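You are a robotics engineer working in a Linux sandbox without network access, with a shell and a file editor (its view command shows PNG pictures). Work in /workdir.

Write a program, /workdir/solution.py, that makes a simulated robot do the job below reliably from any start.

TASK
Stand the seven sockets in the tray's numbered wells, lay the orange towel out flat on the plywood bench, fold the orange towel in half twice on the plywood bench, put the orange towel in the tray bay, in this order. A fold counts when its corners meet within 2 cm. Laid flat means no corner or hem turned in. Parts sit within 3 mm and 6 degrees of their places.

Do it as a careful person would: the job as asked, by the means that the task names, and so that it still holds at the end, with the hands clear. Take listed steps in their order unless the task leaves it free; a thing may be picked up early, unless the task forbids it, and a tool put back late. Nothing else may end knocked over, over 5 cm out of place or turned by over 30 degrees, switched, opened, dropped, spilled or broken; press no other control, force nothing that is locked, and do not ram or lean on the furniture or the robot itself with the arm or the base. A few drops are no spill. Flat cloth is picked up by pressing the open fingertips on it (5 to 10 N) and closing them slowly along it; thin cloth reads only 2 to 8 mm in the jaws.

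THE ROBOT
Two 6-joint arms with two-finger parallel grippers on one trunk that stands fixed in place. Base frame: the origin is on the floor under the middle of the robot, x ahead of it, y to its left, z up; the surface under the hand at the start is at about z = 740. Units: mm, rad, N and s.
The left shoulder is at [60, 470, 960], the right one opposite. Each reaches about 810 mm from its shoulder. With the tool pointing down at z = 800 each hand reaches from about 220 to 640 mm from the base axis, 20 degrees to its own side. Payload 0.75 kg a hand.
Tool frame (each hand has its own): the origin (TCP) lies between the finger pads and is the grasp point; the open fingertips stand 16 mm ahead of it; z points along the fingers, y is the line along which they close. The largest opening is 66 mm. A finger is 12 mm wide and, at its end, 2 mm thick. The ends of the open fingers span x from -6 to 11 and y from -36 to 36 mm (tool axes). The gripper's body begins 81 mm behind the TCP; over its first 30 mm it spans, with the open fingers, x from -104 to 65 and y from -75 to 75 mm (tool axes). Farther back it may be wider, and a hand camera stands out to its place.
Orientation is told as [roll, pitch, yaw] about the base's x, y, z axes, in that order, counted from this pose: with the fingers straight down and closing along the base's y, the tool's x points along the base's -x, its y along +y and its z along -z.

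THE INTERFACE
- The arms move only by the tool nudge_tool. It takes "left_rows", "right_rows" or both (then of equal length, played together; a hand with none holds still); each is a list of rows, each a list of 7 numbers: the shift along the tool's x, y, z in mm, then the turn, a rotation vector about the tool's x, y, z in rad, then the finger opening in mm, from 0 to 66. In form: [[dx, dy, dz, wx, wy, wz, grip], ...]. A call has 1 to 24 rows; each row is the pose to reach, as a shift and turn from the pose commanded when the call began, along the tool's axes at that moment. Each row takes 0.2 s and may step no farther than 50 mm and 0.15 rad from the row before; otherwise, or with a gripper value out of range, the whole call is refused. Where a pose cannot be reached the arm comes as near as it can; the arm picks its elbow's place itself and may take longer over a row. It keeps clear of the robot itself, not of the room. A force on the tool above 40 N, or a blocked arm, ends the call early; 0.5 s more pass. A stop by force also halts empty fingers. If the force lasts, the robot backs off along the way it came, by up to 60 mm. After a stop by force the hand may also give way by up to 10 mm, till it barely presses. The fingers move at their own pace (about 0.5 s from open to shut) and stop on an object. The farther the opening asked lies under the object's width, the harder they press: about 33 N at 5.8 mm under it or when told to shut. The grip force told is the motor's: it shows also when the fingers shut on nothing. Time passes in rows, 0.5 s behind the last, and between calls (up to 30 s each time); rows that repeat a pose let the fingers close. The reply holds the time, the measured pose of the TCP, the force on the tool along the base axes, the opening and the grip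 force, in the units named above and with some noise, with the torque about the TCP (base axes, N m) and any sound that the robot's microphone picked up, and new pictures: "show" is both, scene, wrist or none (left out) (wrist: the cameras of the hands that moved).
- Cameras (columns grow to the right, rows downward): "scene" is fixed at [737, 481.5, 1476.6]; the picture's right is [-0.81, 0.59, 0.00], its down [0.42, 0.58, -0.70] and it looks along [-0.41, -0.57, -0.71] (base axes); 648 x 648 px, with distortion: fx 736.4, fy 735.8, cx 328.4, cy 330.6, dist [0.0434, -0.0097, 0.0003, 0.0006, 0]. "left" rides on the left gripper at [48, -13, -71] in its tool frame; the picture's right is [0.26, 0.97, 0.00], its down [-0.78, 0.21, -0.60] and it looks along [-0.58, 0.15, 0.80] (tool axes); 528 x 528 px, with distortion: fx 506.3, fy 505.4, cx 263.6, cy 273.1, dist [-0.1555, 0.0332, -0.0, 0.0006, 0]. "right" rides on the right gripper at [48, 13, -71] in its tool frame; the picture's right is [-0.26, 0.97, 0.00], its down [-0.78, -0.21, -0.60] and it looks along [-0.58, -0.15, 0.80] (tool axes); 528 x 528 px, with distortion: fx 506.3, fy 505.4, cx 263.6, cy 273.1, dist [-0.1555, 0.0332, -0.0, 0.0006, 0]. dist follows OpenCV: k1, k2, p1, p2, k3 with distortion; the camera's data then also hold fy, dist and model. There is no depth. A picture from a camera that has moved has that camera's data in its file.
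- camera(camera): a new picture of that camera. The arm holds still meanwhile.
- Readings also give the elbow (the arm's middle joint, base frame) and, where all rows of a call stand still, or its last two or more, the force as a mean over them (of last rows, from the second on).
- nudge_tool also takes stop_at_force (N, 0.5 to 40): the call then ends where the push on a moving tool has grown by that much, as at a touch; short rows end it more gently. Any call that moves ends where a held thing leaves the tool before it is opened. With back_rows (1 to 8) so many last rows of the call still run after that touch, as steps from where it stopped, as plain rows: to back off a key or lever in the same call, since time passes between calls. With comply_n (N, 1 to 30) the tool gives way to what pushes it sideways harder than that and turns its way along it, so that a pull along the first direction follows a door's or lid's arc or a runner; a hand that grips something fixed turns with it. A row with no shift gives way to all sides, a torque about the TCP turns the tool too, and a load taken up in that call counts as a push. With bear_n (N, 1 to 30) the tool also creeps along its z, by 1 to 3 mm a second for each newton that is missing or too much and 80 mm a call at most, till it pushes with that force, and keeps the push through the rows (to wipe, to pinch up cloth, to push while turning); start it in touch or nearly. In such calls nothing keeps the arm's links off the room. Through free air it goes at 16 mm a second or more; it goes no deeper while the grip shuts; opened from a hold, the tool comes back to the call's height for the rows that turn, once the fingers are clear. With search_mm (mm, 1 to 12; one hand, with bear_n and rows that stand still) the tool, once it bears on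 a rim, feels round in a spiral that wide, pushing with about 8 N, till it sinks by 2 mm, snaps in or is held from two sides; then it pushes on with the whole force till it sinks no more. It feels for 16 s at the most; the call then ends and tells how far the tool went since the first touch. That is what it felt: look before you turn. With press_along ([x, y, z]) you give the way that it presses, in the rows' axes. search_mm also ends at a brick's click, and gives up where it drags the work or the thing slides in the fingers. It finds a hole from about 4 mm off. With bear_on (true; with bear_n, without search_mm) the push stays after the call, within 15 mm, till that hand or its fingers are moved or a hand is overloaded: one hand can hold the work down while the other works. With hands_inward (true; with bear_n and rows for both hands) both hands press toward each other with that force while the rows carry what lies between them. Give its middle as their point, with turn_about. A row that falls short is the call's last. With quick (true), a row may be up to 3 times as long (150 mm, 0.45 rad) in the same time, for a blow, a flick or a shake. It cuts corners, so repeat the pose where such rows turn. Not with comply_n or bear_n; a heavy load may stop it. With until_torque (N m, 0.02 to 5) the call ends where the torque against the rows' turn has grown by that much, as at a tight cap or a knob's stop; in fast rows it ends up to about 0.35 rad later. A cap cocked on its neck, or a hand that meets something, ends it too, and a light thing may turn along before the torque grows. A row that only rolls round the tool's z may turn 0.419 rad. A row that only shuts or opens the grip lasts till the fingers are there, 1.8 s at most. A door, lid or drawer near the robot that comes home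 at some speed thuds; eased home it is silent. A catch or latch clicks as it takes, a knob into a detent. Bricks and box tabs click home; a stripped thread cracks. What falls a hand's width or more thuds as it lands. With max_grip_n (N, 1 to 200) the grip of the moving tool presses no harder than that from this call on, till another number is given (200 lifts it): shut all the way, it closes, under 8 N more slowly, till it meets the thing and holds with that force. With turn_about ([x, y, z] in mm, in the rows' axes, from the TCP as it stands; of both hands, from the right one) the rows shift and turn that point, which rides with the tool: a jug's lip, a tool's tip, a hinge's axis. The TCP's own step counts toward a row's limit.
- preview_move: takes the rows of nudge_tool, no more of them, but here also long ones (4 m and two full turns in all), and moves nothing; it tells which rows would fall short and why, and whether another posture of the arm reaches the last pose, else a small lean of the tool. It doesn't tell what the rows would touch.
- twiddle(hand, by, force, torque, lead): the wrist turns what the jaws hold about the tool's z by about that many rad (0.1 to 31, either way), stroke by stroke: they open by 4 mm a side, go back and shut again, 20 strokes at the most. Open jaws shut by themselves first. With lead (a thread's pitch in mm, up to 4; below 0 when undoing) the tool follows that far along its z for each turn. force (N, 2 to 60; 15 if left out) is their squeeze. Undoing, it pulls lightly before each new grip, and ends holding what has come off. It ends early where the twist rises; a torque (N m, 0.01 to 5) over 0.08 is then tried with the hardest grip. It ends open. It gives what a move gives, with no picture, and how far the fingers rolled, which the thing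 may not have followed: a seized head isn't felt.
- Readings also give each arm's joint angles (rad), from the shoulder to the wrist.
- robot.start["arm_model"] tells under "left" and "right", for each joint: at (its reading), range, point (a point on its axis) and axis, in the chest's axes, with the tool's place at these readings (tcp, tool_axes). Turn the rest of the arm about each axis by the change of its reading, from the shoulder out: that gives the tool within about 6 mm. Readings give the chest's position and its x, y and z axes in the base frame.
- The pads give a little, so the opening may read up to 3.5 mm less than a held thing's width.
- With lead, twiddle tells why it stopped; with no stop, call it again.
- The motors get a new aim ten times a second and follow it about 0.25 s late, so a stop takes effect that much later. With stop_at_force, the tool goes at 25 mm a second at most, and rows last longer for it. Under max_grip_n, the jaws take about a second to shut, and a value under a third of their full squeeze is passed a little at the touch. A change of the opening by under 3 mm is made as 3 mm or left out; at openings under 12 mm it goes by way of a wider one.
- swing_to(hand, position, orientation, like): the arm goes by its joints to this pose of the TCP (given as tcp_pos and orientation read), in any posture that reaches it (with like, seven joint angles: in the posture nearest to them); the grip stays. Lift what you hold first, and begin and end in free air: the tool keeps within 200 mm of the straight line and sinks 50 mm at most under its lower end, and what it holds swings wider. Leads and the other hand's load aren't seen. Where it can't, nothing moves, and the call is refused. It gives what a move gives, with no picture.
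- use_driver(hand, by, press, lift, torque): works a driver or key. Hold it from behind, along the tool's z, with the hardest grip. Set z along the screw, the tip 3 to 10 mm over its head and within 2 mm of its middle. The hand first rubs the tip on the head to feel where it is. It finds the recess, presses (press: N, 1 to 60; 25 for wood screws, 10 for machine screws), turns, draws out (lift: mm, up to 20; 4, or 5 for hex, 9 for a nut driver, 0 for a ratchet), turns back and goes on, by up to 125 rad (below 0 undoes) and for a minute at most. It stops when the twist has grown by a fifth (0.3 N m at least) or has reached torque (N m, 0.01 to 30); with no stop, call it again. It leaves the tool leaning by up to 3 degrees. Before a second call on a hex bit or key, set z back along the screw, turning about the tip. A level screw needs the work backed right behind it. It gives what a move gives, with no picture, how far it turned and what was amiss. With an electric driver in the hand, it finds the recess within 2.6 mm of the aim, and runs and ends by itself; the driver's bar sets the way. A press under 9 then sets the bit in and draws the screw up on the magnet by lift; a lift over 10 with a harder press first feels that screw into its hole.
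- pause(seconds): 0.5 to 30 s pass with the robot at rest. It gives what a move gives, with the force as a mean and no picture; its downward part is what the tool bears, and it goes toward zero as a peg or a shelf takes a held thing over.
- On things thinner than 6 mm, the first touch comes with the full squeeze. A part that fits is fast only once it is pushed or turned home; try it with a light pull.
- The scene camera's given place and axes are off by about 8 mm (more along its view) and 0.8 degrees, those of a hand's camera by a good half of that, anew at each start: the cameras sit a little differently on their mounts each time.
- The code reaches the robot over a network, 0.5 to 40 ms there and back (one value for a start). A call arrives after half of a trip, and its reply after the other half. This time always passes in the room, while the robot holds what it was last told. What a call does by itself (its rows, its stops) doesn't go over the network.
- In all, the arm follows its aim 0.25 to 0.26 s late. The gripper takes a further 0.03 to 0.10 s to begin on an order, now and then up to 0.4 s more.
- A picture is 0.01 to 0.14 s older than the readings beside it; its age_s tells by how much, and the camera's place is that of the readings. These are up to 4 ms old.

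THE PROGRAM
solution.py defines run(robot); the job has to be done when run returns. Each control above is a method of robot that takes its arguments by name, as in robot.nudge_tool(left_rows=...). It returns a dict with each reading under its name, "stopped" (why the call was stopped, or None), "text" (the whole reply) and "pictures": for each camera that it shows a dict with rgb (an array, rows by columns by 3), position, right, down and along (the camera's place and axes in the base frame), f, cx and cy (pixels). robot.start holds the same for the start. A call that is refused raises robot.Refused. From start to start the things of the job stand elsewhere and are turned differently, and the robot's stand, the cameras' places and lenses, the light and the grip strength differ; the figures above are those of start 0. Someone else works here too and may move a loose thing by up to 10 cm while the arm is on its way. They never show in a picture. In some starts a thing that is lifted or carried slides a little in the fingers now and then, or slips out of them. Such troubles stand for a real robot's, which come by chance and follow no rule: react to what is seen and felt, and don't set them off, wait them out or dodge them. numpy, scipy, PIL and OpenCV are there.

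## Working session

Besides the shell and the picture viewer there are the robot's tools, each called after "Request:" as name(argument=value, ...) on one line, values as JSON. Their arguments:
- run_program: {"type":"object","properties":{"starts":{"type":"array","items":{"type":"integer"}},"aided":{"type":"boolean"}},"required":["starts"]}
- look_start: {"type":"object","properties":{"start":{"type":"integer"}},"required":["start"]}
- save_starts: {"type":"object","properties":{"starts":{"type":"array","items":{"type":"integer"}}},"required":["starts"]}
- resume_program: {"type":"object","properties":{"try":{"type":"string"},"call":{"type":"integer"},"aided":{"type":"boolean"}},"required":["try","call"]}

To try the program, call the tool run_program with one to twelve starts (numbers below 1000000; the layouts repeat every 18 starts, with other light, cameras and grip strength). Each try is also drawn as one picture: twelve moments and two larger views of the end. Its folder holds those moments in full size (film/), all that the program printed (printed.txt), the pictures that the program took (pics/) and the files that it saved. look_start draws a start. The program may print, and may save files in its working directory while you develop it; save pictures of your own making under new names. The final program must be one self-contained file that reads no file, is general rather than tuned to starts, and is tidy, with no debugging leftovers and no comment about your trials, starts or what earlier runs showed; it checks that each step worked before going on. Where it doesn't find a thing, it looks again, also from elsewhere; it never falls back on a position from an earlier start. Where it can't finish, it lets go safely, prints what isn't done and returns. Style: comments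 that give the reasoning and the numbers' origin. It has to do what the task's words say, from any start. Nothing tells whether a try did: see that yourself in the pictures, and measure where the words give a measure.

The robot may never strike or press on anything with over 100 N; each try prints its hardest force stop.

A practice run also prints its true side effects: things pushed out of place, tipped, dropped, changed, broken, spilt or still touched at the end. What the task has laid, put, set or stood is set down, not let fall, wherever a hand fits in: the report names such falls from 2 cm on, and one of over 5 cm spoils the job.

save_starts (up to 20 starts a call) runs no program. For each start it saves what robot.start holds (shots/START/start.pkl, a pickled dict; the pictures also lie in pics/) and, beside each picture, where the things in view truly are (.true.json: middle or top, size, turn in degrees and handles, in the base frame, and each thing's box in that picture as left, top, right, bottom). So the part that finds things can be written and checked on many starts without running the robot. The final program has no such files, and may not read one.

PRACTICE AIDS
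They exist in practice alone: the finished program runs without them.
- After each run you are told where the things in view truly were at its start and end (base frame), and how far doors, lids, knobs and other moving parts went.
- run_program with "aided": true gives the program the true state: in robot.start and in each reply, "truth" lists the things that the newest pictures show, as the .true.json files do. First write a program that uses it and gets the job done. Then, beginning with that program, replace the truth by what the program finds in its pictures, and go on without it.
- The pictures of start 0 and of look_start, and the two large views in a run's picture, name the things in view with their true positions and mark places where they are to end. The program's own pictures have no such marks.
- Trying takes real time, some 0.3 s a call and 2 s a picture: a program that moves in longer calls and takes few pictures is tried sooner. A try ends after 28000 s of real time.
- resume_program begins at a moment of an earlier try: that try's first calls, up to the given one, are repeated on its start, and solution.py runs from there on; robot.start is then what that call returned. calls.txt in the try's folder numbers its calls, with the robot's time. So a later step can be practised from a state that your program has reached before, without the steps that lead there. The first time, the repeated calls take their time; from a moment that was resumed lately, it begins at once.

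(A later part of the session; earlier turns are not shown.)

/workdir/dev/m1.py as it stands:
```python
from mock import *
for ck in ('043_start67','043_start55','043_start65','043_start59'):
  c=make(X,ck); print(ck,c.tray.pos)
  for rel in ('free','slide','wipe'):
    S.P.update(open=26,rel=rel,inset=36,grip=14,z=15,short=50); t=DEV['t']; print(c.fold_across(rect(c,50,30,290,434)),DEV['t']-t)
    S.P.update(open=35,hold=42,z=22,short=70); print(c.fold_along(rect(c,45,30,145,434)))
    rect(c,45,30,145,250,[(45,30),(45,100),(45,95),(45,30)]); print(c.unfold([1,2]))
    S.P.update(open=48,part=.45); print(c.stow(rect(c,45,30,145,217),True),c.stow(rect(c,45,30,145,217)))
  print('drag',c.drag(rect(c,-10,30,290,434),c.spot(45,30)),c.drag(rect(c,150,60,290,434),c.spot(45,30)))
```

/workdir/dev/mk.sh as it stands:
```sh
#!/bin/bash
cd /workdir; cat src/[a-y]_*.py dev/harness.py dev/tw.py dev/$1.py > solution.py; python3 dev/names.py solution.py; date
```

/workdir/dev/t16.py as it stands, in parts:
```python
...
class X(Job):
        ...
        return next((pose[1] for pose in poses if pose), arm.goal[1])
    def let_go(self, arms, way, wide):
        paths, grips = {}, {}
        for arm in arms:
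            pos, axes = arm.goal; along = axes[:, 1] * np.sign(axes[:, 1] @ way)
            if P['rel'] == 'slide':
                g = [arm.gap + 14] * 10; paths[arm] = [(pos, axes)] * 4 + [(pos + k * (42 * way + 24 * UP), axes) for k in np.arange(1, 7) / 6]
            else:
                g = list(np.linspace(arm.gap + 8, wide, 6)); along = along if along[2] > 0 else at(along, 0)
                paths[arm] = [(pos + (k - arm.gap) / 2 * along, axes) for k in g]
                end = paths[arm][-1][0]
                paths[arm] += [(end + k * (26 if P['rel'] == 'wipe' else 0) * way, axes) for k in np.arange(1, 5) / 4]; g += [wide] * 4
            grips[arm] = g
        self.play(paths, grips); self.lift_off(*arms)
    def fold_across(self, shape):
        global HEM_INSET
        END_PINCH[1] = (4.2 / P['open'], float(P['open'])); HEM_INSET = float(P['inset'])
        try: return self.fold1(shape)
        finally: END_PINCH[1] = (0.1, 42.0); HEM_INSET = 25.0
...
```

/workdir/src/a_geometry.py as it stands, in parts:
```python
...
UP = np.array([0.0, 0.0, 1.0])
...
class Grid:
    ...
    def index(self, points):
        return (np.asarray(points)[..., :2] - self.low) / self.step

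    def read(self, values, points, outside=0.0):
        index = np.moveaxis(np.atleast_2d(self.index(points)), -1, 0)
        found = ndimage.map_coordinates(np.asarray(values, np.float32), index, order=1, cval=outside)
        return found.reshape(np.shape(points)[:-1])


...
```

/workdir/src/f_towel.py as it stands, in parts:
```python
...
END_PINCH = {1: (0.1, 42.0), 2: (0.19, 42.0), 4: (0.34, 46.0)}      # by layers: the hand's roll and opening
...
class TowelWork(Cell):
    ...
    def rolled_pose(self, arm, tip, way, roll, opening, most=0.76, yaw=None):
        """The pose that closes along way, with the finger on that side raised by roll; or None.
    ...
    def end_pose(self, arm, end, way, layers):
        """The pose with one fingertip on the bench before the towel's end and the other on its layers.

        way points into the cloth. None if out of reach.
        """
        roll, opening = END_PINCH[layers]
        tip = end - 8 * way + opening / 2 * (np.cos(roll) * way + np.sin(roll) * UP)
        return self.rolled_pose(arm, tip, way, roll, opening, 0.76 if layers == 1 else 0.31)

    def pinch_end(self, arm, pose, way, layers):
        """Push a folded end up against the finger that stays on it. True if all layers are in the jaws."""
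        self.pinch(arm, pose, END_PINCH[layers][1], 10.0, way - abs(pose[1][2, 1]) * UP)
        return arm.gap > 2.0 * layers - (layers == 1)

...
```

```bash
cd /workdir; python3 - <<'E'
s=open('src/f_towel.py').read()
old=s[s.index("        roll, opening = END_PINCH[layers]\n"):s.index("    def pinch_end(")]
new='''        most, opening = END_PINCH[layers]
        poses = (self.rolled_pose(arm, end - 8 * way + opening / 2 * (np.cos(roll) * way + np.sin(roll) * UP), way, roll, opening,
                                  0.76 if layers == 1 else 0.31) for roll in (most, most - 0.04, most - 0.08))
        return next((pose for pose in poses if pose), None)

'''
s=s.replace(old,new); open('src/f_towel.py','w').write(s)
s=open('dev/t16.py').read()
s=s.replace("END_PINCH[1] = (4.2 / P['open']","END_PINCH[1] = (3.9 / P['open']")
open('dev/t16.py','w').write(s)
E
dev/mk.sh t16 && python3 -c "import solution" && cd dev && python3 m1.py 2>&1 | tr '\n' ' '
```

```text
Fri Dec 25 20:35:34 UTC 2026
043_start67 [502.6  79.9 740. ] True 45.0 True True True True True 51.099999999999994 True True True True True 51.10000000000002 True True True True drag True True 043_start55 [505.8 220.5 740. ] True 43.79999999999984 True True True True True 44.200000000000045    unreachable right [ 83.  82. 114.] lift_off True True True True True 44.200000000000045 True True True True drag True True 043_start65 [552.  125.2 740. ] True 44.0 True True True True True 44.799999999999955 True True True True True 44.59999999999991 True True True True drag True True 043_start59 [506.3 169.2 740. ] True 44.0 True True True True True 44.399999999999864 True True True True True 44.399999999999864 True True True True drag True True 
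```

Request:
run_program(starts=[85,75,80,77,78,74], aided=true)

```text
start 85: the program ran to its end; ended at 110 s after 63 calls; force stops 0; side effects: call socket is still touched; call tray is still touched; picture: runs/044_start85/film.png
truly, at the start (base frame, mm): eleven millimetre socket middle [301.0, 3.0, 758.0], turned 15.0 degrees; thirteen millimetre socket middle [299.0, -65.0, 759.0], turned 82.0 degrees; fifteen millimetre socket middle [304.0, 151.0, 760.0], turned 153.0 degrees; seventeen millimetre socket middle [314.0, 211.0, 760.0], turned -66.0 degrees; nineteen millimetre socket middle [284.0, 56.0, 761.0], turned 141.0 degrees; twenty-two millimetre socket middle [384.0, -125.0, 762.0], turned -111.0 degrees; twenty-four millimetre socket middle [304.0, -127.0, 762.0], turned -112.0 degrees; orange towel middle [533.0, -265.0, 762.0], its own corners [[567.0, -297.0, 743.0], [624.0, -198.0, 743.0], [384.0, -265.0, 744.0], [549.0, -397.0, 743.0]], 26% lying open; plywood bench top [600.0, -90.0, 740.0], turned 90.0 degrees; tray bay top [527.0, 73.0, 748.0], turned -90.0 degrees; call-out tray middle [502.0, 73.0, 760.0], turned -90.0 degrees; red tape gun middle [459.0, 319.0, 769.0], turned 2.0 degrees
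truly, at the end (base frame, mm): eleven millimetre socket middle [403.0, 194.0, 769.0], turned 39.0 degrees; thirteen millimetre socket middle [299.0, -65.0, 759.0], turned 82.0 degrees; fifteen millimetre socket middle [304.0, 151.0, 760.0], turned 153.0 degrees; seventeen millimetre socket middle [314.0, 211.0, 760.0], turned -66.0 degrees; nineteen millimetre socket middle [284.0, 56.0, 761.0], turned 141.0 degrees; twenty-two millimetre socket middle [384.0, -125.0, 762.0], turned -111.0 degrees; twenty-four millimetre socket middle [304.0, -127.0, 762.0], turned -112.0 degrees; orange towel middle [533.0, -265.0, 762.0], its own corners [[567.0, -297.0, 743.0], [624.0, -198.0, 743.0], [384.0, -265.0, 744.0], [549.0, -397.0, 743.0]], 26% lying open; plywood bench top [600.0, -90.0, 740.0], turned 90.0 degrees; tray bay top [528.0, 73.0, 748.0], turned -90.0 degrees; red tape gun middle [459.0, 319.0, 769.0], turned 2.0 degrees; call-out tray middle [502.0, 73.0, 760.0], turned -90.0 degrees; brown carton right bottom flap middle [370.0, 490.0, 744.0], turned to -0.0 degrees (shut 90.0, open 0.0); brown carton right top flap middle [540.0, 490.0, 744.0], turned to -0.0 degrees (shut 90.0, open 0.0); brown carton back bottom flap middle [366.0, 525.0, 751.0], turned to 0.0 degrees (shut 90.0, open 0.0); brown carton back wall middle [455.0, 525.0, 751.0], turned to 178.0 degrees (shut 90.0, open 0.0)
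truly, parts that move: brown carton right bottom flap turns from 90 (shut) to 0 (open) degrees: -0 at the start, -0 to -0 on the way, -0 at the end; brown carton back bottom flap turns from 90 (shut) to 0 (open) degrees: 0 at the start, 0 to 0 on the way, 0 at the end; brown carton back wall turns from 90 (shut) to 0 (open) degrees: 178 at the start, 178 to 178 on the way, 178 at the end; brown carton right top flap turns from 90 (shut) to 0 (open) degrees: -0 at the start, -0 to -0 on the way, -0 at the end; brown carton back top flap turns from 90 (shut) to 0 (open) degrees: 0 at the start, 0 to 0 on the way, 0 at the end; brown carton right wall turns from 90 (shut) to 0 (open) degrees: 2 at the start, 2 to 2 on the way, 2 at the end
Traceback (most recent call last):
  File "solution.py", line 2141, in run
    try: experiment(Spy(robot))
         ~~~~~~~~~~^^^^^^^^^^^^
  File "solution.py", line 2306, in experiment
    try: c.stand_sockets()
         ~~~~~~~~~~~~~~~^^
  File "solution.py", line 1387, in stand_sockets
    if socket is None or not self.transfer(socket):
                             ~~~~~~~~~~~~~^^^^^^^^
  File "solution.py", line 1373, in transfer
    held = self.seat(arm, held, end)
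  File "solution.py", line 1319, in seat
    return self.let_go(arm, 2 * held.radius + 10)
           ~~~~~~~~~~~^^^^^^^^^^^^^^^^^^^^^^^^^^^
TypeError: X.let_go() missing 1 required positional argument: 'wide'

start 75: the program ran to its end; ended at 106 s after 62 calls; force stops 0; side effects: call socket is still touched; picture: runs/044_start75/film.png
truly, at the start (base frame, mm): eleven millimetre socket middle [291.0, 93.0, 758.0], turned -165.0 degrees; thirteen millimetre socket middle [324.0, 54.0, 759.0], turned 177.0 degrees; fifteen millimetre socket middle [271.0, 303.0, 760.0], turned -110.0 degrees; seventeen millimetre socket middle [333.0, 156.0, 760.0], turned -46.0 degrees; nineteen millimetre socket middle [320.0, 232.0, 761.0], turned 81.0 degrees; twenty-two millimetre socket middle [316.0, -2.0, 762.0], turned -114.0 degrees; twenty-four millimetre socket middle [359.0, -68.0, 762.0], turned -68.0 degrees; orange towel middle [504.0, -214.0, 760.0], its own corners [[540.0, -242.0, 743.0], [603.0, -150.0, 743.0], [352.0, -153.0, 743.0], [487.0, -349.0, 749.0]], 28% lying open; plywood bench top [600.0, -40.0, 740.0], turned 90.0 degrees; tray bay top [527.0, 123.0, 748.0], turned -90.0 degrees; call-out tray middle [502.0, 123.0, 760.0], turned -90.0 degrees; red tape gun middle [459.0, 369.0, 769.0], turned 2.0 degrees
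truly, at the end (base frame, mm): eleven millimetre socket middle [291.0, 93.0, 758.0], turned -165.0 degrees; thirteen millimetre socket middle [324.0, 54.0, 759.0], turned 177.0 degrees; fifteen millimetre socket middle [271.0, 303.0, 760.0], turned -110.0 degrees; twenty-two millimetre socket middle [316.0, -2.0, 762.0], turned -114.0 degrees; twenty-four millimetre socket middle [402.0, 12.0, 776.0], turned -61.0 degrees; orange towel middle [504.0, -214.0, 760.0], its own corners [[540.0, -242.0, 743.0], [603.0, -150.0, 743.0], [352.0, -153.0, 743.0], [487.0, -349.0, 749.0]], 28% lying open; plywood bench top [600.0, -40.0, 740.0], turned 90.0 degrees; tray bay top [527.0, 123.0, 748.0], turned -90.0 degrees; call-out tray middle [502.0, 123.0, 760.0], turned -90.0 degrees; red tape gun middle [459.0, 369.0, 769.0], turned 2.0 degrees; blue t-shirt middle [476.0, -643.0, 768.0], its own corners (two of the hem, then the upper outer ends) [[391.0, -644.0, 741.0], [502.0, -606.0, 741.0], [375.0, -783.0, 748.0], [429.0, -522.0, 741.0]], the middle of its top edge [619.0, -707.0, 742.0], 21% lying open
truly, parts that move: brown carton right bottom flap turns from 90 (shut) to 0 (open) degrees: -0 at the start, -0 to -0 on the way, -0 at the end; brown carton back bottom flap turns from 90 (shut) to 0 (open) degrees: 0 at the start, 0 to 0 on the way, 0 at the end; brown carton right wall turns from 90 (shut) to 0 (open) degrees: 2 at the start, 2 to 2 on the way, 2 at the end; brown carton back wall turns from 90 (shut) to 0 (open) degrees: 178 at the start, 178 to 178 on the way, 178 at the end; brown carton right top flap turns from 90 (shut) to 0 (open) degrees: -0 at the start, -0 to -0 on the way, -0 at the end
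Traceback (most recent call last):
  File "solution.py", line 2141, in run
    try: experiment(Spy(robot))
         ~~~~~~~~~~^^^^^^^^^^^^
  File "solution.py", line 2306, in experiment
    try: c.stand_sockets()
         ~~~~~~~~~~~~~~~^^
  File "solution.py", line 1387, in stand_sockets
    if socket is None or not self.transfer(socket):
                             ~~~~~~~~~~~~~^^^^^^^^
  File "solution.py", line 1373, in transfer
    held = self.seat(arm, held, end)
  File "solution.py", line 1319, in seat
    return self.let_go(arm, 2 * held.radius + 10)
           ~~~~~~~~~~~^^^^^^^^^^^^^^^^^^^^^^^^^^^
TypeError: X.let_go() missing 1 required positional argument: 'wide'

start 80: the program ran to its end; ended at 106 s after 65 calls; force stops 0; side effects: call socket is still touched; picture: runs/044_start80/film.png
truly, at the start (base frame, mm): eleven millimetre socket middle [273.0, -187.0, 758.0], turned -107.0 degrees; thirteen millimetre socket middle [301.0, 139.0, 759.0], turned -90.0 degrees; fifteen millimetre socket middle [334.0, 213.0, 760.0], turned 82.0 degrees; seventeen millimetre socket middle [317.0, 271.0, 760.0], turned -90.0 degrees; nineteen millimetre socket middle [297.0, 69.0, 761.0], turned 46.0 degrees; twenty-two millimetre socket middle [444.0, -63.0, 762.0], turned -17.0 degrees; twenty-four millimetre socket middle [294.0, -115.0, 762.0], turned -125.0 degrees; orange towel middle [514.0, -196.0, 758.0], its own corners [[562.0, -204.0, 743.0], [588.0, -92.0, 743.0], [367.0, -216.0, 744.0], [551.0, -346.0, 743.0]], 32% lying open; plywood bench top [600.0, -40.0, 740.0], turned 90.0 degrees; tray bay top [527.0, 123.0, 748.0], turned -90.0 degrees; call-out tray middle [502.0, 123.0, 760.0], turned -90.0 degrees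; red tape gun middle [458.0, 369.0, 769.0], turned 2.0 degrees
truly, at the end (base frame, mm): eleven millimetre socket middle [273.0, -187.0, 758.0], turned -107.0 degrees; thirteen millimetre socket middle [301.0, 139.0, 759.0], turned -90.0 degrees; fifteen millimetre socket middle [334.0, 213.0, 760.0], turned 82.0 degrees; seventeen millimetre socket middle [317.0, 271.0, 760.0], turned -90.0 degrees; nineteen millimetre socket middle [297.0, 69.0, 761.0], turned 46.0 degrees; twenty-two millimetre socket middle [402.0, 58.0, 773.0], turned -5.0 degrees; twenty-four millimetre socket middle [294.0, -115.0, 762.0], turned -125.0 degrees; orange towel middle [514.0, -196.0, 758.0], its own corners [[562.0, -204.0, 743.0], [588.0, -92.0, 743.0], [367.0, -216.0, 744.0], [551.0, -346.0, 743.0]], 32% lying open; plywood bench top [600.0, -40.0, 740.0], turned 90.0 degrees; tray bay top [527.0, 123.0, 748.0], turned -90.0 degrees; call-out tray middle [502.0, 123.0, 760.0], turned -90.0 degrees; red tape gun middle [458.0, 369.0, 769.0], turned 2.0 degrees; brown carton right bottom flap middle [370.0, 540.0, 744.0], turned to -0.0 degrees (shut 90.0, open 0.0); brown carton back bottom flap middle [366.0, 575.0, 751.0], turned to 0.0 degrees (shut 90.0, open 0.0); brown carton back wall middle [455.0, 575.0, 751.0], turned to 178.0 degrees (shut 90.0, open 0.0); brown carton right top flap middle [540.0, 540.0, 744.0], turned to -0.0 degrees (shut 90.0, open 0.0)
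truly, parts that move: brown carton right bottom flap turns from 90 (shut) to 0 (open) degrees: -0 at the start, -0 to -0 on the way, -0 at the end; brown carton back bottom flap turns from 90 (shut) to 0 (open) degrees: 0 at the start, 0 to 0 on the way, 0 at the end; brown carton right wall turns from 90 (shut) to 0 (open) degrees: 2 at the start, 2 to 2 on the way, 2 at the end; brown carton back wall turns from 90 (shut) to 0 (open) degrees: 178 at the start, 178 to 178 on the way, 178 at the end; brown carton right top flap turns from 90 (shut) to 0 (open) degrees: -0 at the start, -0 to -0 on the way, -0 at the end; brown carton back top flap turns from 90 (shut) to 0 (open) degrees: 0 at the start, 0 to 0 on the way, 0 at the end
Traceback (most recent call last):
  File "solution.py", line 2141, in run
    try: experiment(Spy(robot))
         ~~~~~~~~~~^^^^^^^^^^^^
  File "solution.py", line 2306, in experiment
    try: c.stand_sockets()
         ~~~~~~~~~~~~~~~^^
  File "solution.py", line 1387, in stand_sockets
    if socket is None or not self.transfer(socket):
                             ~~~~~~~~~~~~~^^^^^^^^
  File "solution.py", line 1373, in transfer
    held = self.seat(arm, held, end)
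  File "solution.py", line 1319, in seat
    return self.let_go(arm, 2 * held.radius + 10)
           ~~~~~~~~~~~^^^^^^^^^^^^^^^^^^^^^^^^^^^
TypeError: X.let_go() missing 1 required positional argument: 'wide'

start 77: the program ran to its end; ended at 106 s after 65 calls; force stops 0; side effects: call socket is still touched; picture: runs/044_start77/film.png
truly, at the start (base frame, mm): eleven millimetre socket middle [397.0, -36.0, 758.0], turned -58.0 degrees; thirteen millimetre socket middle [324.0, 151.0, 759.0], turned 146.0 degrees; fifteen millimetre socket middle [278.0, 187.0, 760.0], turned 63.0 degrees; seventeen millimetre socket middle [319.0, 313.0, 760.0], turned 11.0 degrees; nineteen millimetre socket middle [333.0, 208.0, 761.0], turned -94.0 degrees; twenty-two millimetre socket middle [314.0, 96.0, 762.0], turned -91.0 degrees; twenty-four millimetre socket middle [306.0, -30.0, 762.0], turned -78.0 degrees; orange towel middle [526.0, -178.0, 762.0], its own corners [[566.0, -189.0, 743.0], [585.0, -76.0, 743.0], [380.0, -226.0, 744.0], [587.0, -298.0, 743.0]], 26% lying open; plywood bench top [600.0, 10.0, 740.0], turned 90.0 degrees; tray bay top [527.0, 173.0, 748.0], turned -90.0 degrees; call-out tray middle [502.0, 173.0, 760.0], turned -90.0 degrees; red tape gun middle [459.0, 419.0, 769.0], turned 2.0 degrees
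truly, at the end (base frame, mm): eleven millimetre socket middle [397.0, -36.0, 758.0], turned -58.0 degrees; fifteen millimetre socket middle [278.0, 187.0, 760.0], turned 63.0 degrees; seventeen millimetre socket middle [319.0, 313.0, 760.0], turned 11.0 degrees; nineteen millimetre socket middle [333.0, 208.0, 761.0], turned -94.0 degrees; twenty-two millimetre socket middle [314.0, 96.0, 762.0], turned -91.0 degrees; twenty-four millimetre socket middle [403.0, 64.0, 771.0], turned -66.0 degrees; orange towel middle [526.0, -178.0, 762.0], its own corners [[566.0, -189.0, 743.0], [585.0, -76.0, 743.0], [380.0, -226.0, 744.0], [587.0, -298.0, 743.0]], 26% lying open; plywood bench top [600.0, 10.0, 740.0], turned 90.0 degrees; tray bay top [528.0, 174.0, 748.0], turned -90.0 degrees; call-out tray middle [502.0, 174.0, 760.0], turned -90.0 degrees; blue t-shirt middle [476.0, -593.0, 768.0], its own corners (two of the hem, then the upper outer ends) [[391.0, -594.0, 741.0], [502.0, -556.0, 741.0], [375.0, -733.0, 748.0], [429.0, -472.0, 741.0]], the middle of its top edge [619.0, -657.0, 742.0], 21% lying open; red tape gun middle [459.0, 419.0, 769.0], turned 2.0 degrees
truly, parts that move: brown carton right bottom flap turns from 90 (shut) to 0 (open) degrees: -0 at the start, -0 to -0 on the way, -0 at the end; brown carton back bottom flap turns from 90 (shut) to 0 (open) degrees: 0 at the start, 0 to 0 on the way, 0 at the end; brown carton right wall turns from 90 (shut) to 0 (open) degrees: 2 at the start, 2 to 2 on the way, 2 at the end; brown carton back wall turns from 90 (shut) to 0 (open) degrees: 178 at the start, 178 to 178 on the way, 178 at the end; brown carton right top flap turns from 90 (shut) to 0 (open) degrees: -0 at the start, -0 to -0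 on the way, -0 at the end
Traceback (most recent call last):
  File "solution.py", line 2141, in run
    try: experiment(Spy(robot))
         ~~~~~~~~~~^^^^^^^^^^^^
  File "solution.py", line 2306, in experiment
    try: c.stand_sockets()
         ~~~~~~~~~~~~~~~^^
  File "solution.py", line 1387, in stand_sockets
    if socket is None or not self.transfer(socket):
                             ~~~~~~~~~~~~~^^^^^^^^
  File "solution.py", line 1373, in transfer
    held = self.seat(arm, held, end)
  File "solution.py", line 1319, in seat
    return self.let_go(arm, 2 * held.radius + 10)
           ~~~~~~~~~~~^^^^^^^^^^^^^^^^^^^^^^^^^^^
TypeError: X.let_go() missing 1 required positional argument: 'wide'

start 78: the program ran to its end; ended at 92 s after 54 calls; force stops 0; side effects: call socket is still touched; picture: runs/044_start78/film.png
truly, at the start (base frame, mm): eleven millimetre socket middle [309.0, 125.0, 758.0], turned 42.0 degrees; thirteen millimetre socket middle [276.0, 412.0, 759.0], turned 93.0 degrees; fifteen millimetre socket middle [382.0, 35.0, 760.0], turned -45.0 degrees; seventeen millimetre socket middle [333.0, 316.0, 760.0], turned 82.0 degrees; nineteen millimetre socket middle [279.0, 198.0, 761.0], turned -52.0 degrees; twenty-two millimetre socket middle [443.0, 23.0, 762.0], turned 6.0 degrees; twenty-four millimetre socket middle [322.0, 60.0, 762.0], turned -122.0 degrees; orange towel middle [549.0, -105.0, 760.0], its own corners [[587.0, -119.0, 743.0], [613.0, -9.0, 743.0], [396.0, -135.0, 744.0], [596.0, -236.0, 743.0]], 26% lying open; plywood bench top [600.0, 60.0, 740.0], turned 90.0 degrees; tray bay top [527.0, 223.0, 748.0], turned -90.0 degrees; call-out tray middle [502.0, 223.0, 760.0], turned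 -90.0 degrees; red tape gun middle [459.0, 469.0, 769.0], turned 2.0 degrees
truly, at the end (base frame, mm): eleven millimetre socket middle [309.0, 125.0, 758.0], turned 42.0 degrees; fifteen millimetre socket middle [403.0, 278.0, 774.0], turned -23.0 degrees; seventeen millimetre socket middle [333.0, 316.0, 760.0], turned 82.0 degrees; nineteen millimetre socket middle [279.0, 198.0, 761.0], turned -52.0 degrees; twenty-two millimetre socket middle [443.0, 23.0, 762.0], turned 6.0 degrees; twenty-four millimetre socket middle [322.0, 60.0, 762.0], turned -122.0 degrees; orange towel middle [549.0, -105.0, 760.0], its own corners [[587.0, -119.0, 743.0], [613.0, -9.0, 743.0], [396.0, -135.0, 744.0], [596.0, -236.0, 743.0]], 26% lying open; plywood bench top [600.0, 60.0, 740.0], turned 90.0 degrees; tray bay top [527.0, 223.0, 748.0], turned -90.0 degrees; call-out tray middle [502.0, 223.0, 760.0], turned -90.0 degrees; red tape gun middle [459.0, 469.0, 769.0], turned 2.0 degrees; blue t-shirt middle [476.0, -543.0, 768.0], its own corners (two of the hem, then the upper outer ends) [[391.0, -544.0, 741.0], [502.0, -506.0, 741.0], [375.0, -683.0, 748.0], [429.0, -422.0, 741.0]], the middle of its top edge [619.0, -607.0, 742.0], 21% lying open; brown carton right bottom flap middle [370.0, 640.0, 744.0], turned to -0.0 degrees (shut 90.0, open 0.0); brown carton right top flap middle [540.0, 640.0, 744.0], turned to -0.0 degrees (shut 90.0, open 0.0); brown carton back bottom flap middle [366.0, 675.0, 751.0], turned to 0.0 degrees (shut 90.0, open 0.0); brown carton back wall middle [455.0, 675.0, 751.0], turned to 178.0 degrees (shut 90.0, open 0.0)
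truly, parts that move: brown carton right bottom flap turns from 90 (shut) to 0 (open) degrees: -0 at the start, -0 to -0 on the way, -0 at the end; brown carton back bottom flap turns from 90 (shut) to 0 (open) degrees: 0 at the start, 0 to 0 on the way, 0 at the end; brown carton back wall turns from 90 (shut) to 0 (open) degrees: 178 at the start, 178 to 178 on the way, 178 at the end; brown carton right top flap turns from 90 (shut) to 0 (open) degrees: -0 at the start, -0 to -0 on the way, -0 at the end; brown carton right wall turns from 90 (shut) to 0 (open) degrees: 2 at the start, 2 to 2 on the way, 2 at the end
Traceback (most recent call last):
  File "solution.py", line 2141, in run
    try: experiment(Spy(robot))
         ~~~~~~~~~~^^^^^^^^^^^^
  File "solution.py", line 2306, in experiment
    try: c.stand_sockets()
         ~~~~~~~~~~~~~~~^^
  File "solution.py", line 1387, in stand_sockets
    if socket is None or not self.transfer(socket):
                             ~~~~~~~~~~~~~^^^^^^^^
  File "solution.py", line 1373, in transfer
    held = self.seat(arm, held, end)
  File "solution.py", line 1319, in seat
    return self.let_go(arm, 2 * held.radius + 10)
           ~~~~~~~~~~~^^^^^^^^^^^^^^^^^^^^^^^^^^^
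TypeError: X.let_go() missing 1 required positional argument: 'wide'

start 74: the program ran to its end; ended at 105 s after 58 calls; force stops 0; side effects: call socket is still touched; call tray is still touched; picture: runs/044_start74/film.png
truly, at the start (base frame, mm): eleven millimetre socket middle [325.0, -57.0, 758.0], turned 30.0 degrees; thirteen millimetre socket middle [354.0, 191.0, 759.0], turned 61.0 degrees; fifteen millimetre socket middle [308.0, 195.0, 760.0], turned 0.0 degrees; seventeen millimetre socket middle [377.0, 263.0, 760.0], turned -69.0 degrees; nineteen millimetre socket middle [338.0, 6.0, 761.0], turned 1.0 degrees; twenty-two millimetre socket middle [383.0, 71.0, 762.0], turned 100.0 degrees; twenty-four millimetre socket middle [395.0, -58.0, 762.0], turned -160.0 degrees; orange towel middle [556.0, -116.0, 761.0], its own corners [[589.0, -135.0, 743.0], [633.0, -26.0, 743.0], [396.0, -119.0, 745.0], [583.0, -251.0, 743.0]], 27% lying open; plywood bench top [650.0, 10.0, 740.0], turned 90.0 degrees; tray bay top [577.0, 173.0, 748.0], turned -90.0 degrees; call-out tray middle [552.0, 173.0, 760.0], turned -90.0 degrees; red tape gun middle [509.0, 419.0, 769.0], turned 2.0 degrees
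truly, at the end (base frame, mm): eleven millimetre socket middle [325.0, -57.0, 758.0], turned 30.0 degrees; thirteen millimetre socket middle [354.0, 191.0, 759.0], turned 61.0 degrees; fifteen millimetre socket middle [308.0, 195.0, 760.0], turned 0.0 degrees; nineteen millimetre socket middle [453.0, 152.0, 772.0], turned 24.0 degrees; twenty-two millimetre socket middle [383.0, 71.0, 762.0], turned 100.0 degrees; twenty-four millimetre socket middle [395.0, -58.0, 762.0], turned -160.0 degrees; orange towel middle [556.0, -116.0, 761.0], its own corners [[589.0, -135.0, 743.0], [633.0, -26.0, 743.0], [396.0, -119.0, 745.0], [583.0, -251.0, 743.0]], 27% lying open; plywood bench top [650.0, 10.0, 740.0], turned 90.0 degrees; tray bay top [577.0, 173.0, 748.0], turned -90.0 degrees; call-out tray middle [552.0, 173.0, 760.0], turned -90.0 degrees; red tape gun middle [509.0, 419.0, 769.0], turned 2.0 degrees; blue t-shirt middle [526.0, -593.0, 768.0], its own corners (two of the hem, then the upper outer ends) [[441.0, -594.0, 741.0], [552.0, -556.0, 741.0], [425.0, -733.0, 748.0], [479.0, -472.0, 741.0]], the middle of its top edge [669.0, -657.0, 742.0], 21% lying open; brown carton right bottom flap middle [420.0, 590.0, 744.0], turned to -0.0 degrees (shut 90.0, open 0.0); brown carton right wall middle [505.0, 590.0, 744.0], turned to 2.0 degrees (shut 90.0, open 0.0)
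truly, parts that move: brown carton right bottom flap turns from 90 (shut) to 0 (open) degrees: -0 at the start, -0 to -0 on the way, -0 at the end; brown carton back bottom flap turns from 90 (shut) to 0 (open) degrees: 0 at the start, 0 to 0 on the way, 0 at the end; brown carton right wall turns from 90 (shut) to 0 (open) degrees: 2 at the start, 2 to 2 on the way, 2 at the end; brown carton back wall turns from 90 (shut) to 0 (open) degrees: 178 at the start, 178 to 178 on the way, 178 at the end; brown carton right top flap turns from 90 (shut) to 0 (open) degrees: -0 at the start, -0 to -0 on the way, -0 at the end
Traceback (most recent call last):
  File "solution.py", line 2141, in run
    try: experiment(Spy(robot))
         ~~~~~~~~~~^^^^^^^^^^^^
  File "solution.py", line 2306, in experiment
    try: c.stand_sockets()
         ~~~~~~~~~~~~~~~^^
  File "solution.py", line 1387, in stand_sockets
    if socket is None or not self.transfer(socket):
                             ~~~~~~~~~~~~~^^^^^^^^
  File "solution.py", line 1373, in transfer
    held = self.seat(arm, held, end)
  File "solution.py", line 1319, in seat
    return self.let_go(arm, 2 * held.radius + 10)
           ~~~~~~~~~~~^^^^^^^^^^^^^^^^^^^^^^^^^^^
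TypeError: X.let_go() missing 1 required positional argument: 'wide'
```

```bash
cd /workdir; sed -i 's/def let_go(self, arms/def open_up(self, arms/; s/self\.let_go(/self.open_up(/g' dev/t16.py; dev/mk.sh t16 && python3 -c "
import solution as S
print(set(vars(S.X))&(set(vars(S.SocketWork))|set(vars(S.Cell))|set(vars(S.Hands))), set(vars(S.TowelWork))&set(vars(S.SocketWork)), set(vars(S.X))&set(vars(S.TowelWork)))" && cd dev && python3 m1.py 2>&1 | tr '\n' ' ' | cut -c1-300
```

```text
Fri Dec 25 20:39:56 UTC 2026
{'__firstlineno__', '__static_attributes__', '__doc__', '__module__'} {'__init__', '__firstlineno__', '__doc__', '__static_attributes__', '__module__'} {'__firstlineno__', '__doc__', '__static_attributes__', 'stow', '__module__', 'fold_across', 'fold_along'}
043_start67 [502.6  79.9 740. ] True 45.0 True True True True True 51.099999999999994 True True True True True 51.10000000000002 True True True True drag True True 043_start55 [505.8 220.5 740. ] True 43.79999999999984 True True True True True 44.200000000000045    unreachable right [ 83.  82. 114.]
```

Request:
run_program(starts=[85,75,80,77,78,74], aided=true)

```text
start 85: the program ran to its end; ended at 1268 s after 829 calls; force stops 1, the hardest at 40 N; side effects: hand towel on the floor; picture: runs/045_start85/film.png
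truly, at the start (base frame, mm): eleven millimetre socket middle [301.0, 3.0, 758.0], turned 15.0 degrees; thirteen millimetre socket middle [299.0, -65.0, 759.0], turned 82.0 degrees; fifteen millimetre socket middle [304.0, 151.0, 760.0], turned 153.0 degrees; seventeen millimetre socket middle [314.0, 211.0, 760.0], turned -66.0 degrees; nineteen millimetre socket middle [284.0, 56.0, 761.0], turned 141.0 degrees; twenty-two millimetre socket middle [384.0, -125.0, 762.0], turned -111.0 degrees; twenty-four millimetre socket middle [304.0, -127.0, 762.0], turned -112.0 degrees; orange towel middle [533.0, -265.0, 762.0], its own corners [[567.0, -297.0, 743.0], [624.0, -198.0, 743.0], [384.0, -265.0, 744.0], [549.0, -397.0, 743.0]], 26% lying open; plywood bench top [600.0, -90.0, 740.0], turned 90.0 degrees; tray bay top [527.0, 73.0, 748.0], turned -90.0 degrees; call-out tray middle [502.0, 73.0, 760.0], turned -90.0 degrees; red tape gun middle [459.0, 319.0, 769.0], turned 2.0 degrees
truly, at the end (base frame, mm): eleven millimetre socket middle [403.0, 195.0, 766.0], turned 40.0 degrees; thirteen millimetre socket middle [403.0, 164.0, 767.0], turned 90.0 degrees; fifteen millimetre socket middle [403.0, 130.0, 768.0], turned 165.0 degrees; seventeen millimetre socket middle [402.0, 93.0, 768.0], turned -76.0 degrees; nineteen millimetre socket middle [402.0, 53.0, 769.0], turned 163.0 degrees; twenty-two millimetre socket middle [403.0, 9.0, 770.0], turned -105.0 degrees; twenty-four millimetre socket middle [402.0, -36.0, 770.0], turned -106.0 degrees; plywood bench top [600.0, -90.0, 740.0], turned 90.0 degrees; tray bay top [528.0, 74.0, 748.0], turned -90.0 degrees; brown carton right bottom flap middle [370.0, 490.0, 744.0], turned to -0.0 degrees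 (shut 90.0, open 0.0); brown carton back bottom flap middle [366.0, 525.0, 751.0], turned to 0.0 degrees (shut 90.0, open 0.0); red tape gun middle [459.0, 319.0, 769.0], turned 2.0 degrees; brown carton right wall middle [455.0, 490.0, 744.0], turned to 2.0 degrees (shut 90.0, open 0.0); brown carton back wall middle [455.0, 525.0, 751.0], turned to 178.0 degrees (shut 90.0, open 0.0); brown carton right top flap middle [540.0, 490.0, 744.0], turned to -0.0 degrees (shut 90.0, open 0.0); brown carton back top flap middle [544.0, 525.0, 751.0], turned to 0.0 degrees (shut 90.0, open 0.0)
truly, parts that move: brown carton right bottom flap turns from 90 (shut) to 0 (open) degrees: -0 at the start, -0 to -0 on the way, -0 at the end; brown carton back bottom flap turns from 90 (shut) to 0 (open) degrees: 0 at the start, 0 to 0 on the way, 0 at the end; brown carton back wall turns from 90 (shut) to 0 (open) degrees: 178 at the start, 178 to 178 on the way, 178 at the end; brown carton right top flap turns from 90 (shut) to 0 (open) degrees: -0 at the start, -0 to -0 on the way, -0 at the end; brown carton back top flap turns from 90 (shut) to 0 (open) degrees: 0 at the start, 0 to 0 on the way, 0 at the end; brown carton right wall turns from 90 (shut) to 0 (open) degrees: 2 at the start, 2 to 2 on the way, 2 at the end

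start 75: the program ran to its end; ended at 1463 s after 868 calls; force stops 0; side effects: none; picture: runs/045_start75/film.png
truly, at the start (base frame, mm): eleven millimetre socket middle [291.0, 93.0, 758.0], turned -165.0 degrees; thirteen millimetre socket middle [324.0, 54.0, 759.0], turned 177.0 degrees; fifteen millimetre socket middle [271.0, 303.0, 760.0], turned -110.0 degrees; seventeen millimetre socket middle [333.0, 156.0, 760.0], turned -46.0 degrees; nineteen millimetre socket middle [320.0, 232.0, 761.0], turned 81.0 degrees; twenty-two millimetre socket middle [316.0, -2.0, 762.0], turned -114.0 degrees; twenty-four millimetre socket middle [359.0, -68.0, 762.0], turned -68.0 degrees; orange towel middle [504.0, -214.0, 760.0], its own corners [[540.0, -242.0, 743.0], [603.0, -150.0, 743.0], [352.0, -153.0, 743.0], [487.0, -349.0, 749.0]], 28% lying open; plywood bench top [600.0, -40.0, 740.0], turned 90.0 degrees; tray bay top [527.0, 123.0, 748.0], turned -90.0 degrees; call-out tray middle [502.0, 123.0, 760.0], turned -90.0 degrees; red tape gun middle [459.0, 369.0, 769.0], turned 2.0 degrees
truly, at the end (base frame, mm): eleven millimetre socket middle [311.0, 105.0, 748.0], turned 93.0 degrees; thirteen millimetre socket middle [402.0, 214.0, 767.0], turned -165.0 degrees; fifteen millimetre socket middle [403.0, 179.0, 768.0], turned -124.0 degrees; seventeen millimetre socket middle [402.0, 142.0, 768.0], turned -41.0 degrees; nineteen millimetre socket middle [402.0, 103.0, 769.0], turned 74.0 degrees; twenty-two millimetre socket middle [402.0, 59.0, 770.0], turned -107.0 degrees; twenty-four millimetre socket middle [403.0, 13.0, 770.0], turned -58.0 degrees; orange towel middle [396.0, -274.0, 747.0], its own corners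 [[550.0, -376.0, 743.0], [304.0, -527.0, 760.0], [544.0, -170.0, 747.0], [295.0, -32.0, 752.0]], 58% lying open; plywood bench top [600.0, -40.0, 740.0], turned 90.0 degrees; tray bay top [528.0, 123.0, 748.0], turned -90.0 degrees; red tape gun middle [459.0, 369.0, 769.0], turned 2.0 degrees; brown carton right bottom flap middle [370.0, 540.0, 744.0], turned to -0.0 degrees (shut 90.0, open 0.0); brown carton back bottom flap middle [366.0, 575.0, 751.0], turned to 0.0 degrees (shut 90.0, open 0.0); brown carton right wall middle [455.0, 540.0, 744.0], turned to 2.0 degrees (shut 90.0, open 0.0); brown carton back wall middle [455.0, 575.0, 751.0], turned to 178.0 degrees (shut 90.0, open 0.0); brown carton right top flap middle [540.0, 540.0, 744.0], turned to -0.0 degrees (shut 90.0, open 0.0)
truly, parts that move: brown carton right bottom flap turns from 90 (shut) to 0 (open) degrees: -0 at the start, -0 to -0 on the way, -0 at the end; brown carton back bottom flap turns from 90 (shut) to 0 (open) degrees: 0 at the start, 0 to 0 on the way, 0 at the end; brown carton right wall turns from 90 (shut) to 0 (open) degrees: 2 at the start, 2 to 2 on the way, 2 at the end; brown carton back wall turns from 90 (shut) to 0 (open) degrees: 178 at the start, 178 to 178 on the way, 178 at the end; brown carton right top flap turns from 90 (shut) to 0 (open) degrees: -0 at the start, -0 to -0 on the way, -0 at the end; brown carton back top flap turns from 90 (shut) to 0 (open) degrees: 0 at the start, 0 to 0 on the way, 0 at the end

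start 80: the program ran to its end; ended at 1398 s after 856 calls; force stops 1, the hardest at 40 N; side effects: hand towel on the floor; picture: runs/045_start80/film.png
truly, at the start (base frame, mm): eleven millimetre socket middle [273.0, -187.0, 758.0], turned -107.0 degrees; thirteen millimetre socket middle [301.0, 139.0, 759.0], turned -90.0 degrees; fifteen millimetre socket middle [334.0, 213.0, 760.0], turned 82.0 degrees; seventeen millimetre socket middle [317.0, 271.0, 760.0], turned -90.0 degrees; nineteen millimetre socket middle [297.0, 69.0, 761.0], turned 46.0 degrees; twenty-two millimetre socket middle [444.0, -63.0, 762.0], turned -17.0 degrees; twenty-four millimetre socket middle [294.0, -115.0, 762.0], turned -125.0 degrees; orange towel middle [514.0, -196.0, 758.0], its own corners [[562.0, -204.0, 743.0], [588.0, -92.0, 743.0], [367.0, -216.0, 744.0], [551.0, -346.0, 743.0]], 32% lying open; plywood bench top [600.0, -40.0, 740.0], turned 90.0 degrees; tray bay top [527.0, 123.0, 748.0], turned -90.0 degrees; call-out tray middle [502.0, 123.0, 760.0], turned -90.0 degrees; red tape gun middle [458.0, 369.0, 769.0], turned 2.0 degrees
truly, at the end (base frame, mm): eleven millimetre socket middle [437.0, 306.0, 758.0], turned -138.0 degrees; thirteen millimetre socket middle [402.0, 213.0, 767.0], turned -61.0 degrees; fifteen millimetre socket middle [402.0, 179.0, 768.0], turned 81.0 degrees; seventeen millimetre socket middle [402.0, 142.0, 768.0], turned -99.0 degrees; nineteen millimetre socket middle [402.0, 102.0, 769.0], turned 64.0 degrees; twenty-two millimetre socket middle [402.0, 58.0, 770.0], turned -3.0 degrees; twenty-four millimetre socket middle [402.0, 14.0, 770.0], turned -105.0 degrees; plywood bench top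 [600.0, -40.0, 740.0], turned 90.0 degrees; tray bay top [527.0, 123.0, 748.0], turned -90.0 degrees; red tape gun middle [453.0, 376.0, 769.0], turned 1.0 degrees; brown carton right bottom flap middle [370.0, 540.0, 744.0], turned to -0.0 degrees (shut 90.0, open 0.0); brown carton back bottom flap middle [366.0, 575.0, 751.0], turned to 0.0 degrees (shut 90.0, open 0.0); brown carton right wall middle [455.0, 540.0, 744.0], turned to 2.0 degrees (shut 90.0, open 0.0); brown carton back wall middle [455.0, 575.0, 751.0], turned to 178.0 degrees (shut 90.0, open 0.0); brown carton right top flap middle [540.0, 540.0, 744.0], turned to -0.0 degrees (shut 90.0, open 0.0); blue t-shirt middle [477.0, -642.0, 768.0], its own corners (two of the hem, then the upper outer ends) [[391.0, -643.0, 741.0], [502.0, -606.0, 741.0], [376.0, -783.0, 748.0], [429.0, -522.0, 741.0]], the middle of its top edge [619.0, -706.0, 742.0], 21% lying open
truly, parts that move: brown carton right bottom flap turns from 90 (shut) to 0 (open) degrees: -0 at the start, -0 to -0 on the way, -0 at the end; brown carton back bottom flap turns from 90 (shut) to 0 (open) degrees: 0 at the start, 0 to 0 on the way, 0 at the end; brown carton right wall turns from 90 (shut) to 0 (open) degrees: 2 at the start, 2 to 2 on the way, 2 at the end; brown carton back wall turns from 90 (shut) to 0 (open) degrees: 178 at the start, 178 to 178 on the way, 178 at the end; brown carton right top flap turns from 90 (shut) to 0 (open) degrees: -0 at the start, -0 to -0 on the way, -0 at the end; brown carton back top flap turns from 90 (shut) to 0 (open) degrees: 0 at the start, 0 to 0 on the way, 0 at the end

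start 77: the program ran to its end; ended at 1482 s after 869 calls; force stops 0; side effects: none; picture: runs/045_start77/film.png
truly, at the start (base frame, mm): eleven millimetre socket middle [397.0, -36.0, 758.0], turned -58.0 degrees; thirteen millimetre socket middle [324.0, 151.0, 759.0], turned 146.0 degrees; fifteen millimetre socket middle [278.0, 187.0, 760.0], turned 63.0 degrees; seventeen millimetre socket middle [319.0, 313.0, 760.0], turned 11.0 degrees; nineteen millimetre socket middle [333.0, 208.0, 761.0], turned -94.0 degrees; twenty-two millimetre socket middle [314.0, 96.0, 762.0], turned -91.0 degrees; twenty-four millimetre socket middle [306.0, -30.0, 762.0], turned -78.0 degrees; orange towel middle [526.0, -178.0, 762.0], its own corners [[566.0, -189.0, 743.0], [585.0, -76.0, 743.0], [380.0, -226.0, 744.0], [587.0, -298.0, 743.0]], 26% lying open; plywood bench top [600.0, 10.0, 740.0], turned 90.0 degrees; tray bay top [527.0, 173.0, 748.0], turned -90.0 degrees; call-out tray middle [502.0, 173.0, 760.0], turned -90.0 degrees; red tape gun middle [459.0, 419.0, 769.0], turned 2.0 degrees
truly, at the end (base frame, mm): eleven millimetre socket middle [402.0, 295.0, 766.0], turned -31.0 degrees; thirteen millimetre socket middle [402.0, 264.0, 767.0], turned 139.0 degrees; fifteen millimetre socket middle [402.0, 230.0, 768.0], turned 75.0 degrees; seventeen millimetre socket middle [402.0, 193.0, 768.0], turned 7.0 degrees; nineteen millimetre socket middle [403.0, 152.0, 769.0], turned -124.0 degrees; twenty-two millimetre socket middle [403.0, 109.0, 770.0], turned -80.0 degrees; twenty-four millimetre socket middle [403.0, 63.0, 770.0], turned -67.0 degrees; orange towel middle [373.0, -247.0, 747.0], its own corners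 [[494.0, -360.0, 745.0], [351.0, -455.0, 748.0], [538.0, -128.0, 749.0], [299.0, 12.0, 764.0]], 57% lying open; plywood bench top [600.0, 10.0, 740.0], turned 90.0 degrees; tray bay top [527.0, 173.0, 748.0], turned -90.0 degrees; red tape gun middle [459.0, 419.0, 769.0], turned 2.0 degrees; brown carton right bottom flap middle [370.0, 590.0, 744.0], turned to -0.0 degrees (shut 90.0, open 0.0); blue t-shirt middle [476.0, -593.0, 768.0], its own corners (two of the hem, then the upper outer ends) [[391.0, -594.0, 741.0], [502.0, -556.0, 741.0], [375.0, -733.0, 748.0], [429.0, -472.0, 741.0]], the middle of its top edge [619.0, -657.0, 742.0], 21% lying open; brown carton back bottom flap middle [366.0, 625.0, 751.0], turned to 0.0 degrees (shut 90.0, open 0.0); brown carton right wall middle [455.0, 590.0, 744.0], turned to 2.0 degrees (shut 90.0, open 0.0); brown carton back wall middle [455.0, 625.0, 751.0], turned to 178.0 degrees (shut 90.0, open 0.0)
truly, parts that move: brown carton right bottom flap turns from 90 (shut) to 0 (open) degrees: -0 at the start, -0 to -0 on the way, -0 at the end; brown carton back bottom flap turns from 90 (shut) to 0 (open) degrees: 0 at the start, 0 to 0 on the way, 0 at the end; brown carton right wall turns from 90 (shut) to 0 (open) degrees: 2 at the start, 2 to 2 on the way, 2 at the end; brown carton back wall turns from 90 (shut) to 0 (open) degrees: 178 at the start, 178 to 178 on the way, 178 at the end; brown carton right top flap turns from 90 (shut) to 0 (open) degrees: -0 at the start, -0 to -0 on the way, -0 at the end

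start 78: the program ran to its end; ended at 1499 s after 776 calls; force stops 0; side effects: none; picture: runs/045_start78/film.png
truly, at the start (base frame, mm): eleven millimetre socket middle [309.0, 125.0, 758.0], turned 42.0 degrees; thirteen millimetre socket middle [276.0, 412.0, 759.0], turned 93.0 degrees; fifteen millimetre socket middle [382.0, 35.0, 760.0], turned -45.0 degrees; seventeen millimetre socket middle [333.0, 316.0, 760.0], turned 82.0 degrees; nineteen millimetre socket middle [279.0, 198.0, 761.0], turned -52.0 degrees; twenty-two millimetre socket middle [443.0, 23.0, 762.0], turned 6.0 degrees; twenty-four millimetre socket middle [322.0, 60.0, 762.0], turned -122.0 degrees; orange towel middle [549.0, -105.0, 760.0], its own corners [[587.0, -119.0, 743.0], [613.0, -9.0, 743.0], [396.0, -135.0, 744.0], [596.0, -236.0, 743.0]], 26% lying open; plywood bench top [600.0, 60.0, 740.0], turned 90.0 degrees; tray bay top [527.0, 223.0, 748.0], turned -90.0 degrees; call-out tray middle [502.0, 223.0, 760.0], turned -90.0 degrees; red tape gun middle [459.0, 469.0, 769.0], turned 2.0 degrees
truly, at the end (base frame, mm): eleven millimetre socket middle [401.0, 344.0, 766.0], turned 76.0 degrees; thirteen millimetre socket middle [402.0, 312.0, 767.0], turned 56.0 degrees; fifteen millimetre socket middle [402.0, 278.0, 768.0], turned -20.0 degrees; seventeen millimetre socket middle [402.0, 240.0, 768.0], turned 51.0 degrees; nineteen millimetre socket middle [402.0, 201.0, 769.0], turned -40.0 degrees; twenty-two millimetre socket middle [403.0, 156.0, 770.0], turned 13.0 degrees; twenty-four millimetre socket middle [402.0, 112.0, 770.0], turned -111.0 degrees; orange towel middle [412.0, -74.0, 751.0], its own corners [[410.0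, -133.0, 743.0], [281.0, 18.0, 743.0], [476.0, -105.0, 743.0], [544.0, -269.0, 745.0]], 50% lying open; plywood bench top [600.0, 60.0, 740.0], turned 90.0 degrees; tray bay top [527.0, 222.0, 748.0], turned -90.0 degrees; red tape gun middle [459.0, 469.0, 769.0], turned 2.0 degrees; blue t-shirt middle [476.0, -543.0, 768.0], its own corners (two of the hem, then the upper outer ends) [[391.0, -544.0, 741.0], [502.0, -506.0, 741.0], [375.0, -683.0, 748.0], [429.0, -422.0, 741.0]], the middle of its top edge [619.0, -607.0, 742.0], 21% lying open; call-out tray middle [502.0, 222.0, 760.0], turned -90.0 degrees; brown carton right bottom flap middle [370.0, 640.0, 744.0], turned to -0.0 degrees (shut 90.0, open 0.0); brown carton back bottom flap middle [366.0, 675.0, 751.0], turned to 0.0 degrees (shut 90.0, open 0.0); brown carton back wall middle [455.0, 675.0, 751.0], turned to 178.0 degrees (shut 90.0, open 0.0)
truly, parts that move: brown carton right bottom flap turns from 90 (shut) to 0 (open) degrees: -0 at the start, -0 to -0 on the way, -0 at the end; brown carton back bottom flap turns from 90 (shut) to 0 (open) degrees: 0 at the start, 0 to 0 on the way, 0 at the end; brown carton back wall turns from 90 (shut) to 0 (open) degrees: 178 at the start, 178 to 178 on the way, 178 at the end; brown carton right top flap turns from 90 (shut) to 0 (open) degrees: -0 at the start, -0 to -0 on the way, -0 at the end; brown carton right wall turns from 90 (shut) to 0 (open) degrees: 2 at the start, 2 to 2 on the way, 2 at the end

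start 74: the program ran to its end; ended at 1474 s after 855 calls; force stops 0; side effects: none; picture: runs/045_start74/film.png
truly, at the start (base frame, mm): eleven millimetre socket middle [325.0, -57.0, 758.0], turned 30.0 degrees; thirteen millimetre socket middle [354.0, 191.0, 759.0], turned 61.0 degrees; fifteen millimetre socket middle [308.0, 195.0, 760.0], turned 0.0 degrees; seventeen millimetre socket middle [377.0, 263.0, 760.0], turned -69.0 degrees; nineteen millimetre socket middle [338.0, 6.0, 761.0], turned 1.0 degrees; twenty-two millimetre socket middle [383.0, 71.0, 762.0], turned 100.0 degrees; twenty-four millimetre socket middle [395.0, -58.0, 762.0], turned -160.0 degrees; orange towel middle [556.0, -116.0, 761.0], its own corners [[589.0, -135.0, 743.0], [633.0, -26.0, 743.0], [396.0, -119.0, 745.0], [583.0, -251.0, 743.0]], 27% lying open; plywood bench top [650.0, 10.0, 740.0], turned 90.0 degrees; tray bay top [577.0, 173.0, 748.0], turned -90.0 degrees; call-out tray middle [552.0, 173.0, 760.0], turned -90.0 degrees; red tape gun middle [509.0, 419.0, 769.0], turned 2.0 degrees
truly, at the end (base frame, mm): eleven millimetre socket middle [452.0, 295.0, 766.0], turned 73.0 degrees; thirteen millimetre socket middle [453.0, 263.0, 767.0], turned 43.0 degrees; fifteen millimetre socket middle [453.0, 229.0, 768.0], turned 26.0 degrees; seventeen millimetre socket middle [452.0, 193.0, 768.0], turned -72.0 degrees; nineteen millimetre socket middle [452.0, 152.0, 769.0], turned 25.0 degrees; twenty-two millimetre socket middle [452.0, 109.0, 770.0], turned 97.0 degrees; twenty-four millimetre socket middle [452.0, 63.0, 770.0], turned -149.0 degrees; orange towel middle [551.0, 147.0, 764.0], its own corners [[515.0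, 285.0, 754.0], [500.0, 270.0, 763.0], [551.0, 97.0, 773.0], [520.0, 281.0, 751.0]], 30% lying open; plywood bench top [650.0, 10.0, 740.0], turned 90.0 degrees; tray bay top [577.0, 173.0, 748.0], turned -90.0 degrees; red tape gun middle [509.0, 419.0, 769.0], turned 2.0 degrees; brown carton right bottom flap middle [420.0, 590.0, 744.0], turned to -0.0 degrees (shut 90.0, open 0.0); brown carton back bottom flap middle [416.0, 625.0, 751.0], turned to 0.0 degrees (shut 90.0, open 0.0); blue t-shirt middle [526.0, -593.0, 768.0], its own corners (two of the hem, then the upper outer ends) [[441.0, -594.0, 741.0], [552.0, -556.0, 741.0], [425.0, -733.0, 748.0], [479.0, -472.0, 741.0]], the middle of its top edge [669.0, -657.0, 742.0], 21% lying open; brown carton right wall middle [505.0, 590.0, 744.0], turned to 2.0 degrees (shut 90.0, open 0.0); brown carton back wall middle [505.0, 625.0, 751.0], turned to 178.0 degrees (shut 90.0, open 0.0)
truly, parts that move: brown carton right bottom flap turns from 90 (shut) to 0 (open) degrees: -0 at the start, -0 to -0 on the way, -0 at the end; brown carton back bottom flap turns from 90 (shut) to 0 (open) degrees: 0 at the start, 0 to 0 on the way, 0 at the end; brown carton right wall turns from 90 (shut) to 0 (open) degrees: 2 at the start, 2 to 2 on the way, 2 at the end; brown carton back wall turns from 90 (shut) to 0 (open) degrees: 178 at the start, 178 to 178 on the way, 178 at the end; brown carton right top flap turns from 90 (shut) to 0 (open) degrees: -0 at the start, -0 to -0 on the way, -0 at the end; brown carton back top flap turns from 90 (shut) to 0 (open) degrees: 0 at the start, 0 to 0 on the way, 0 at the end
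```

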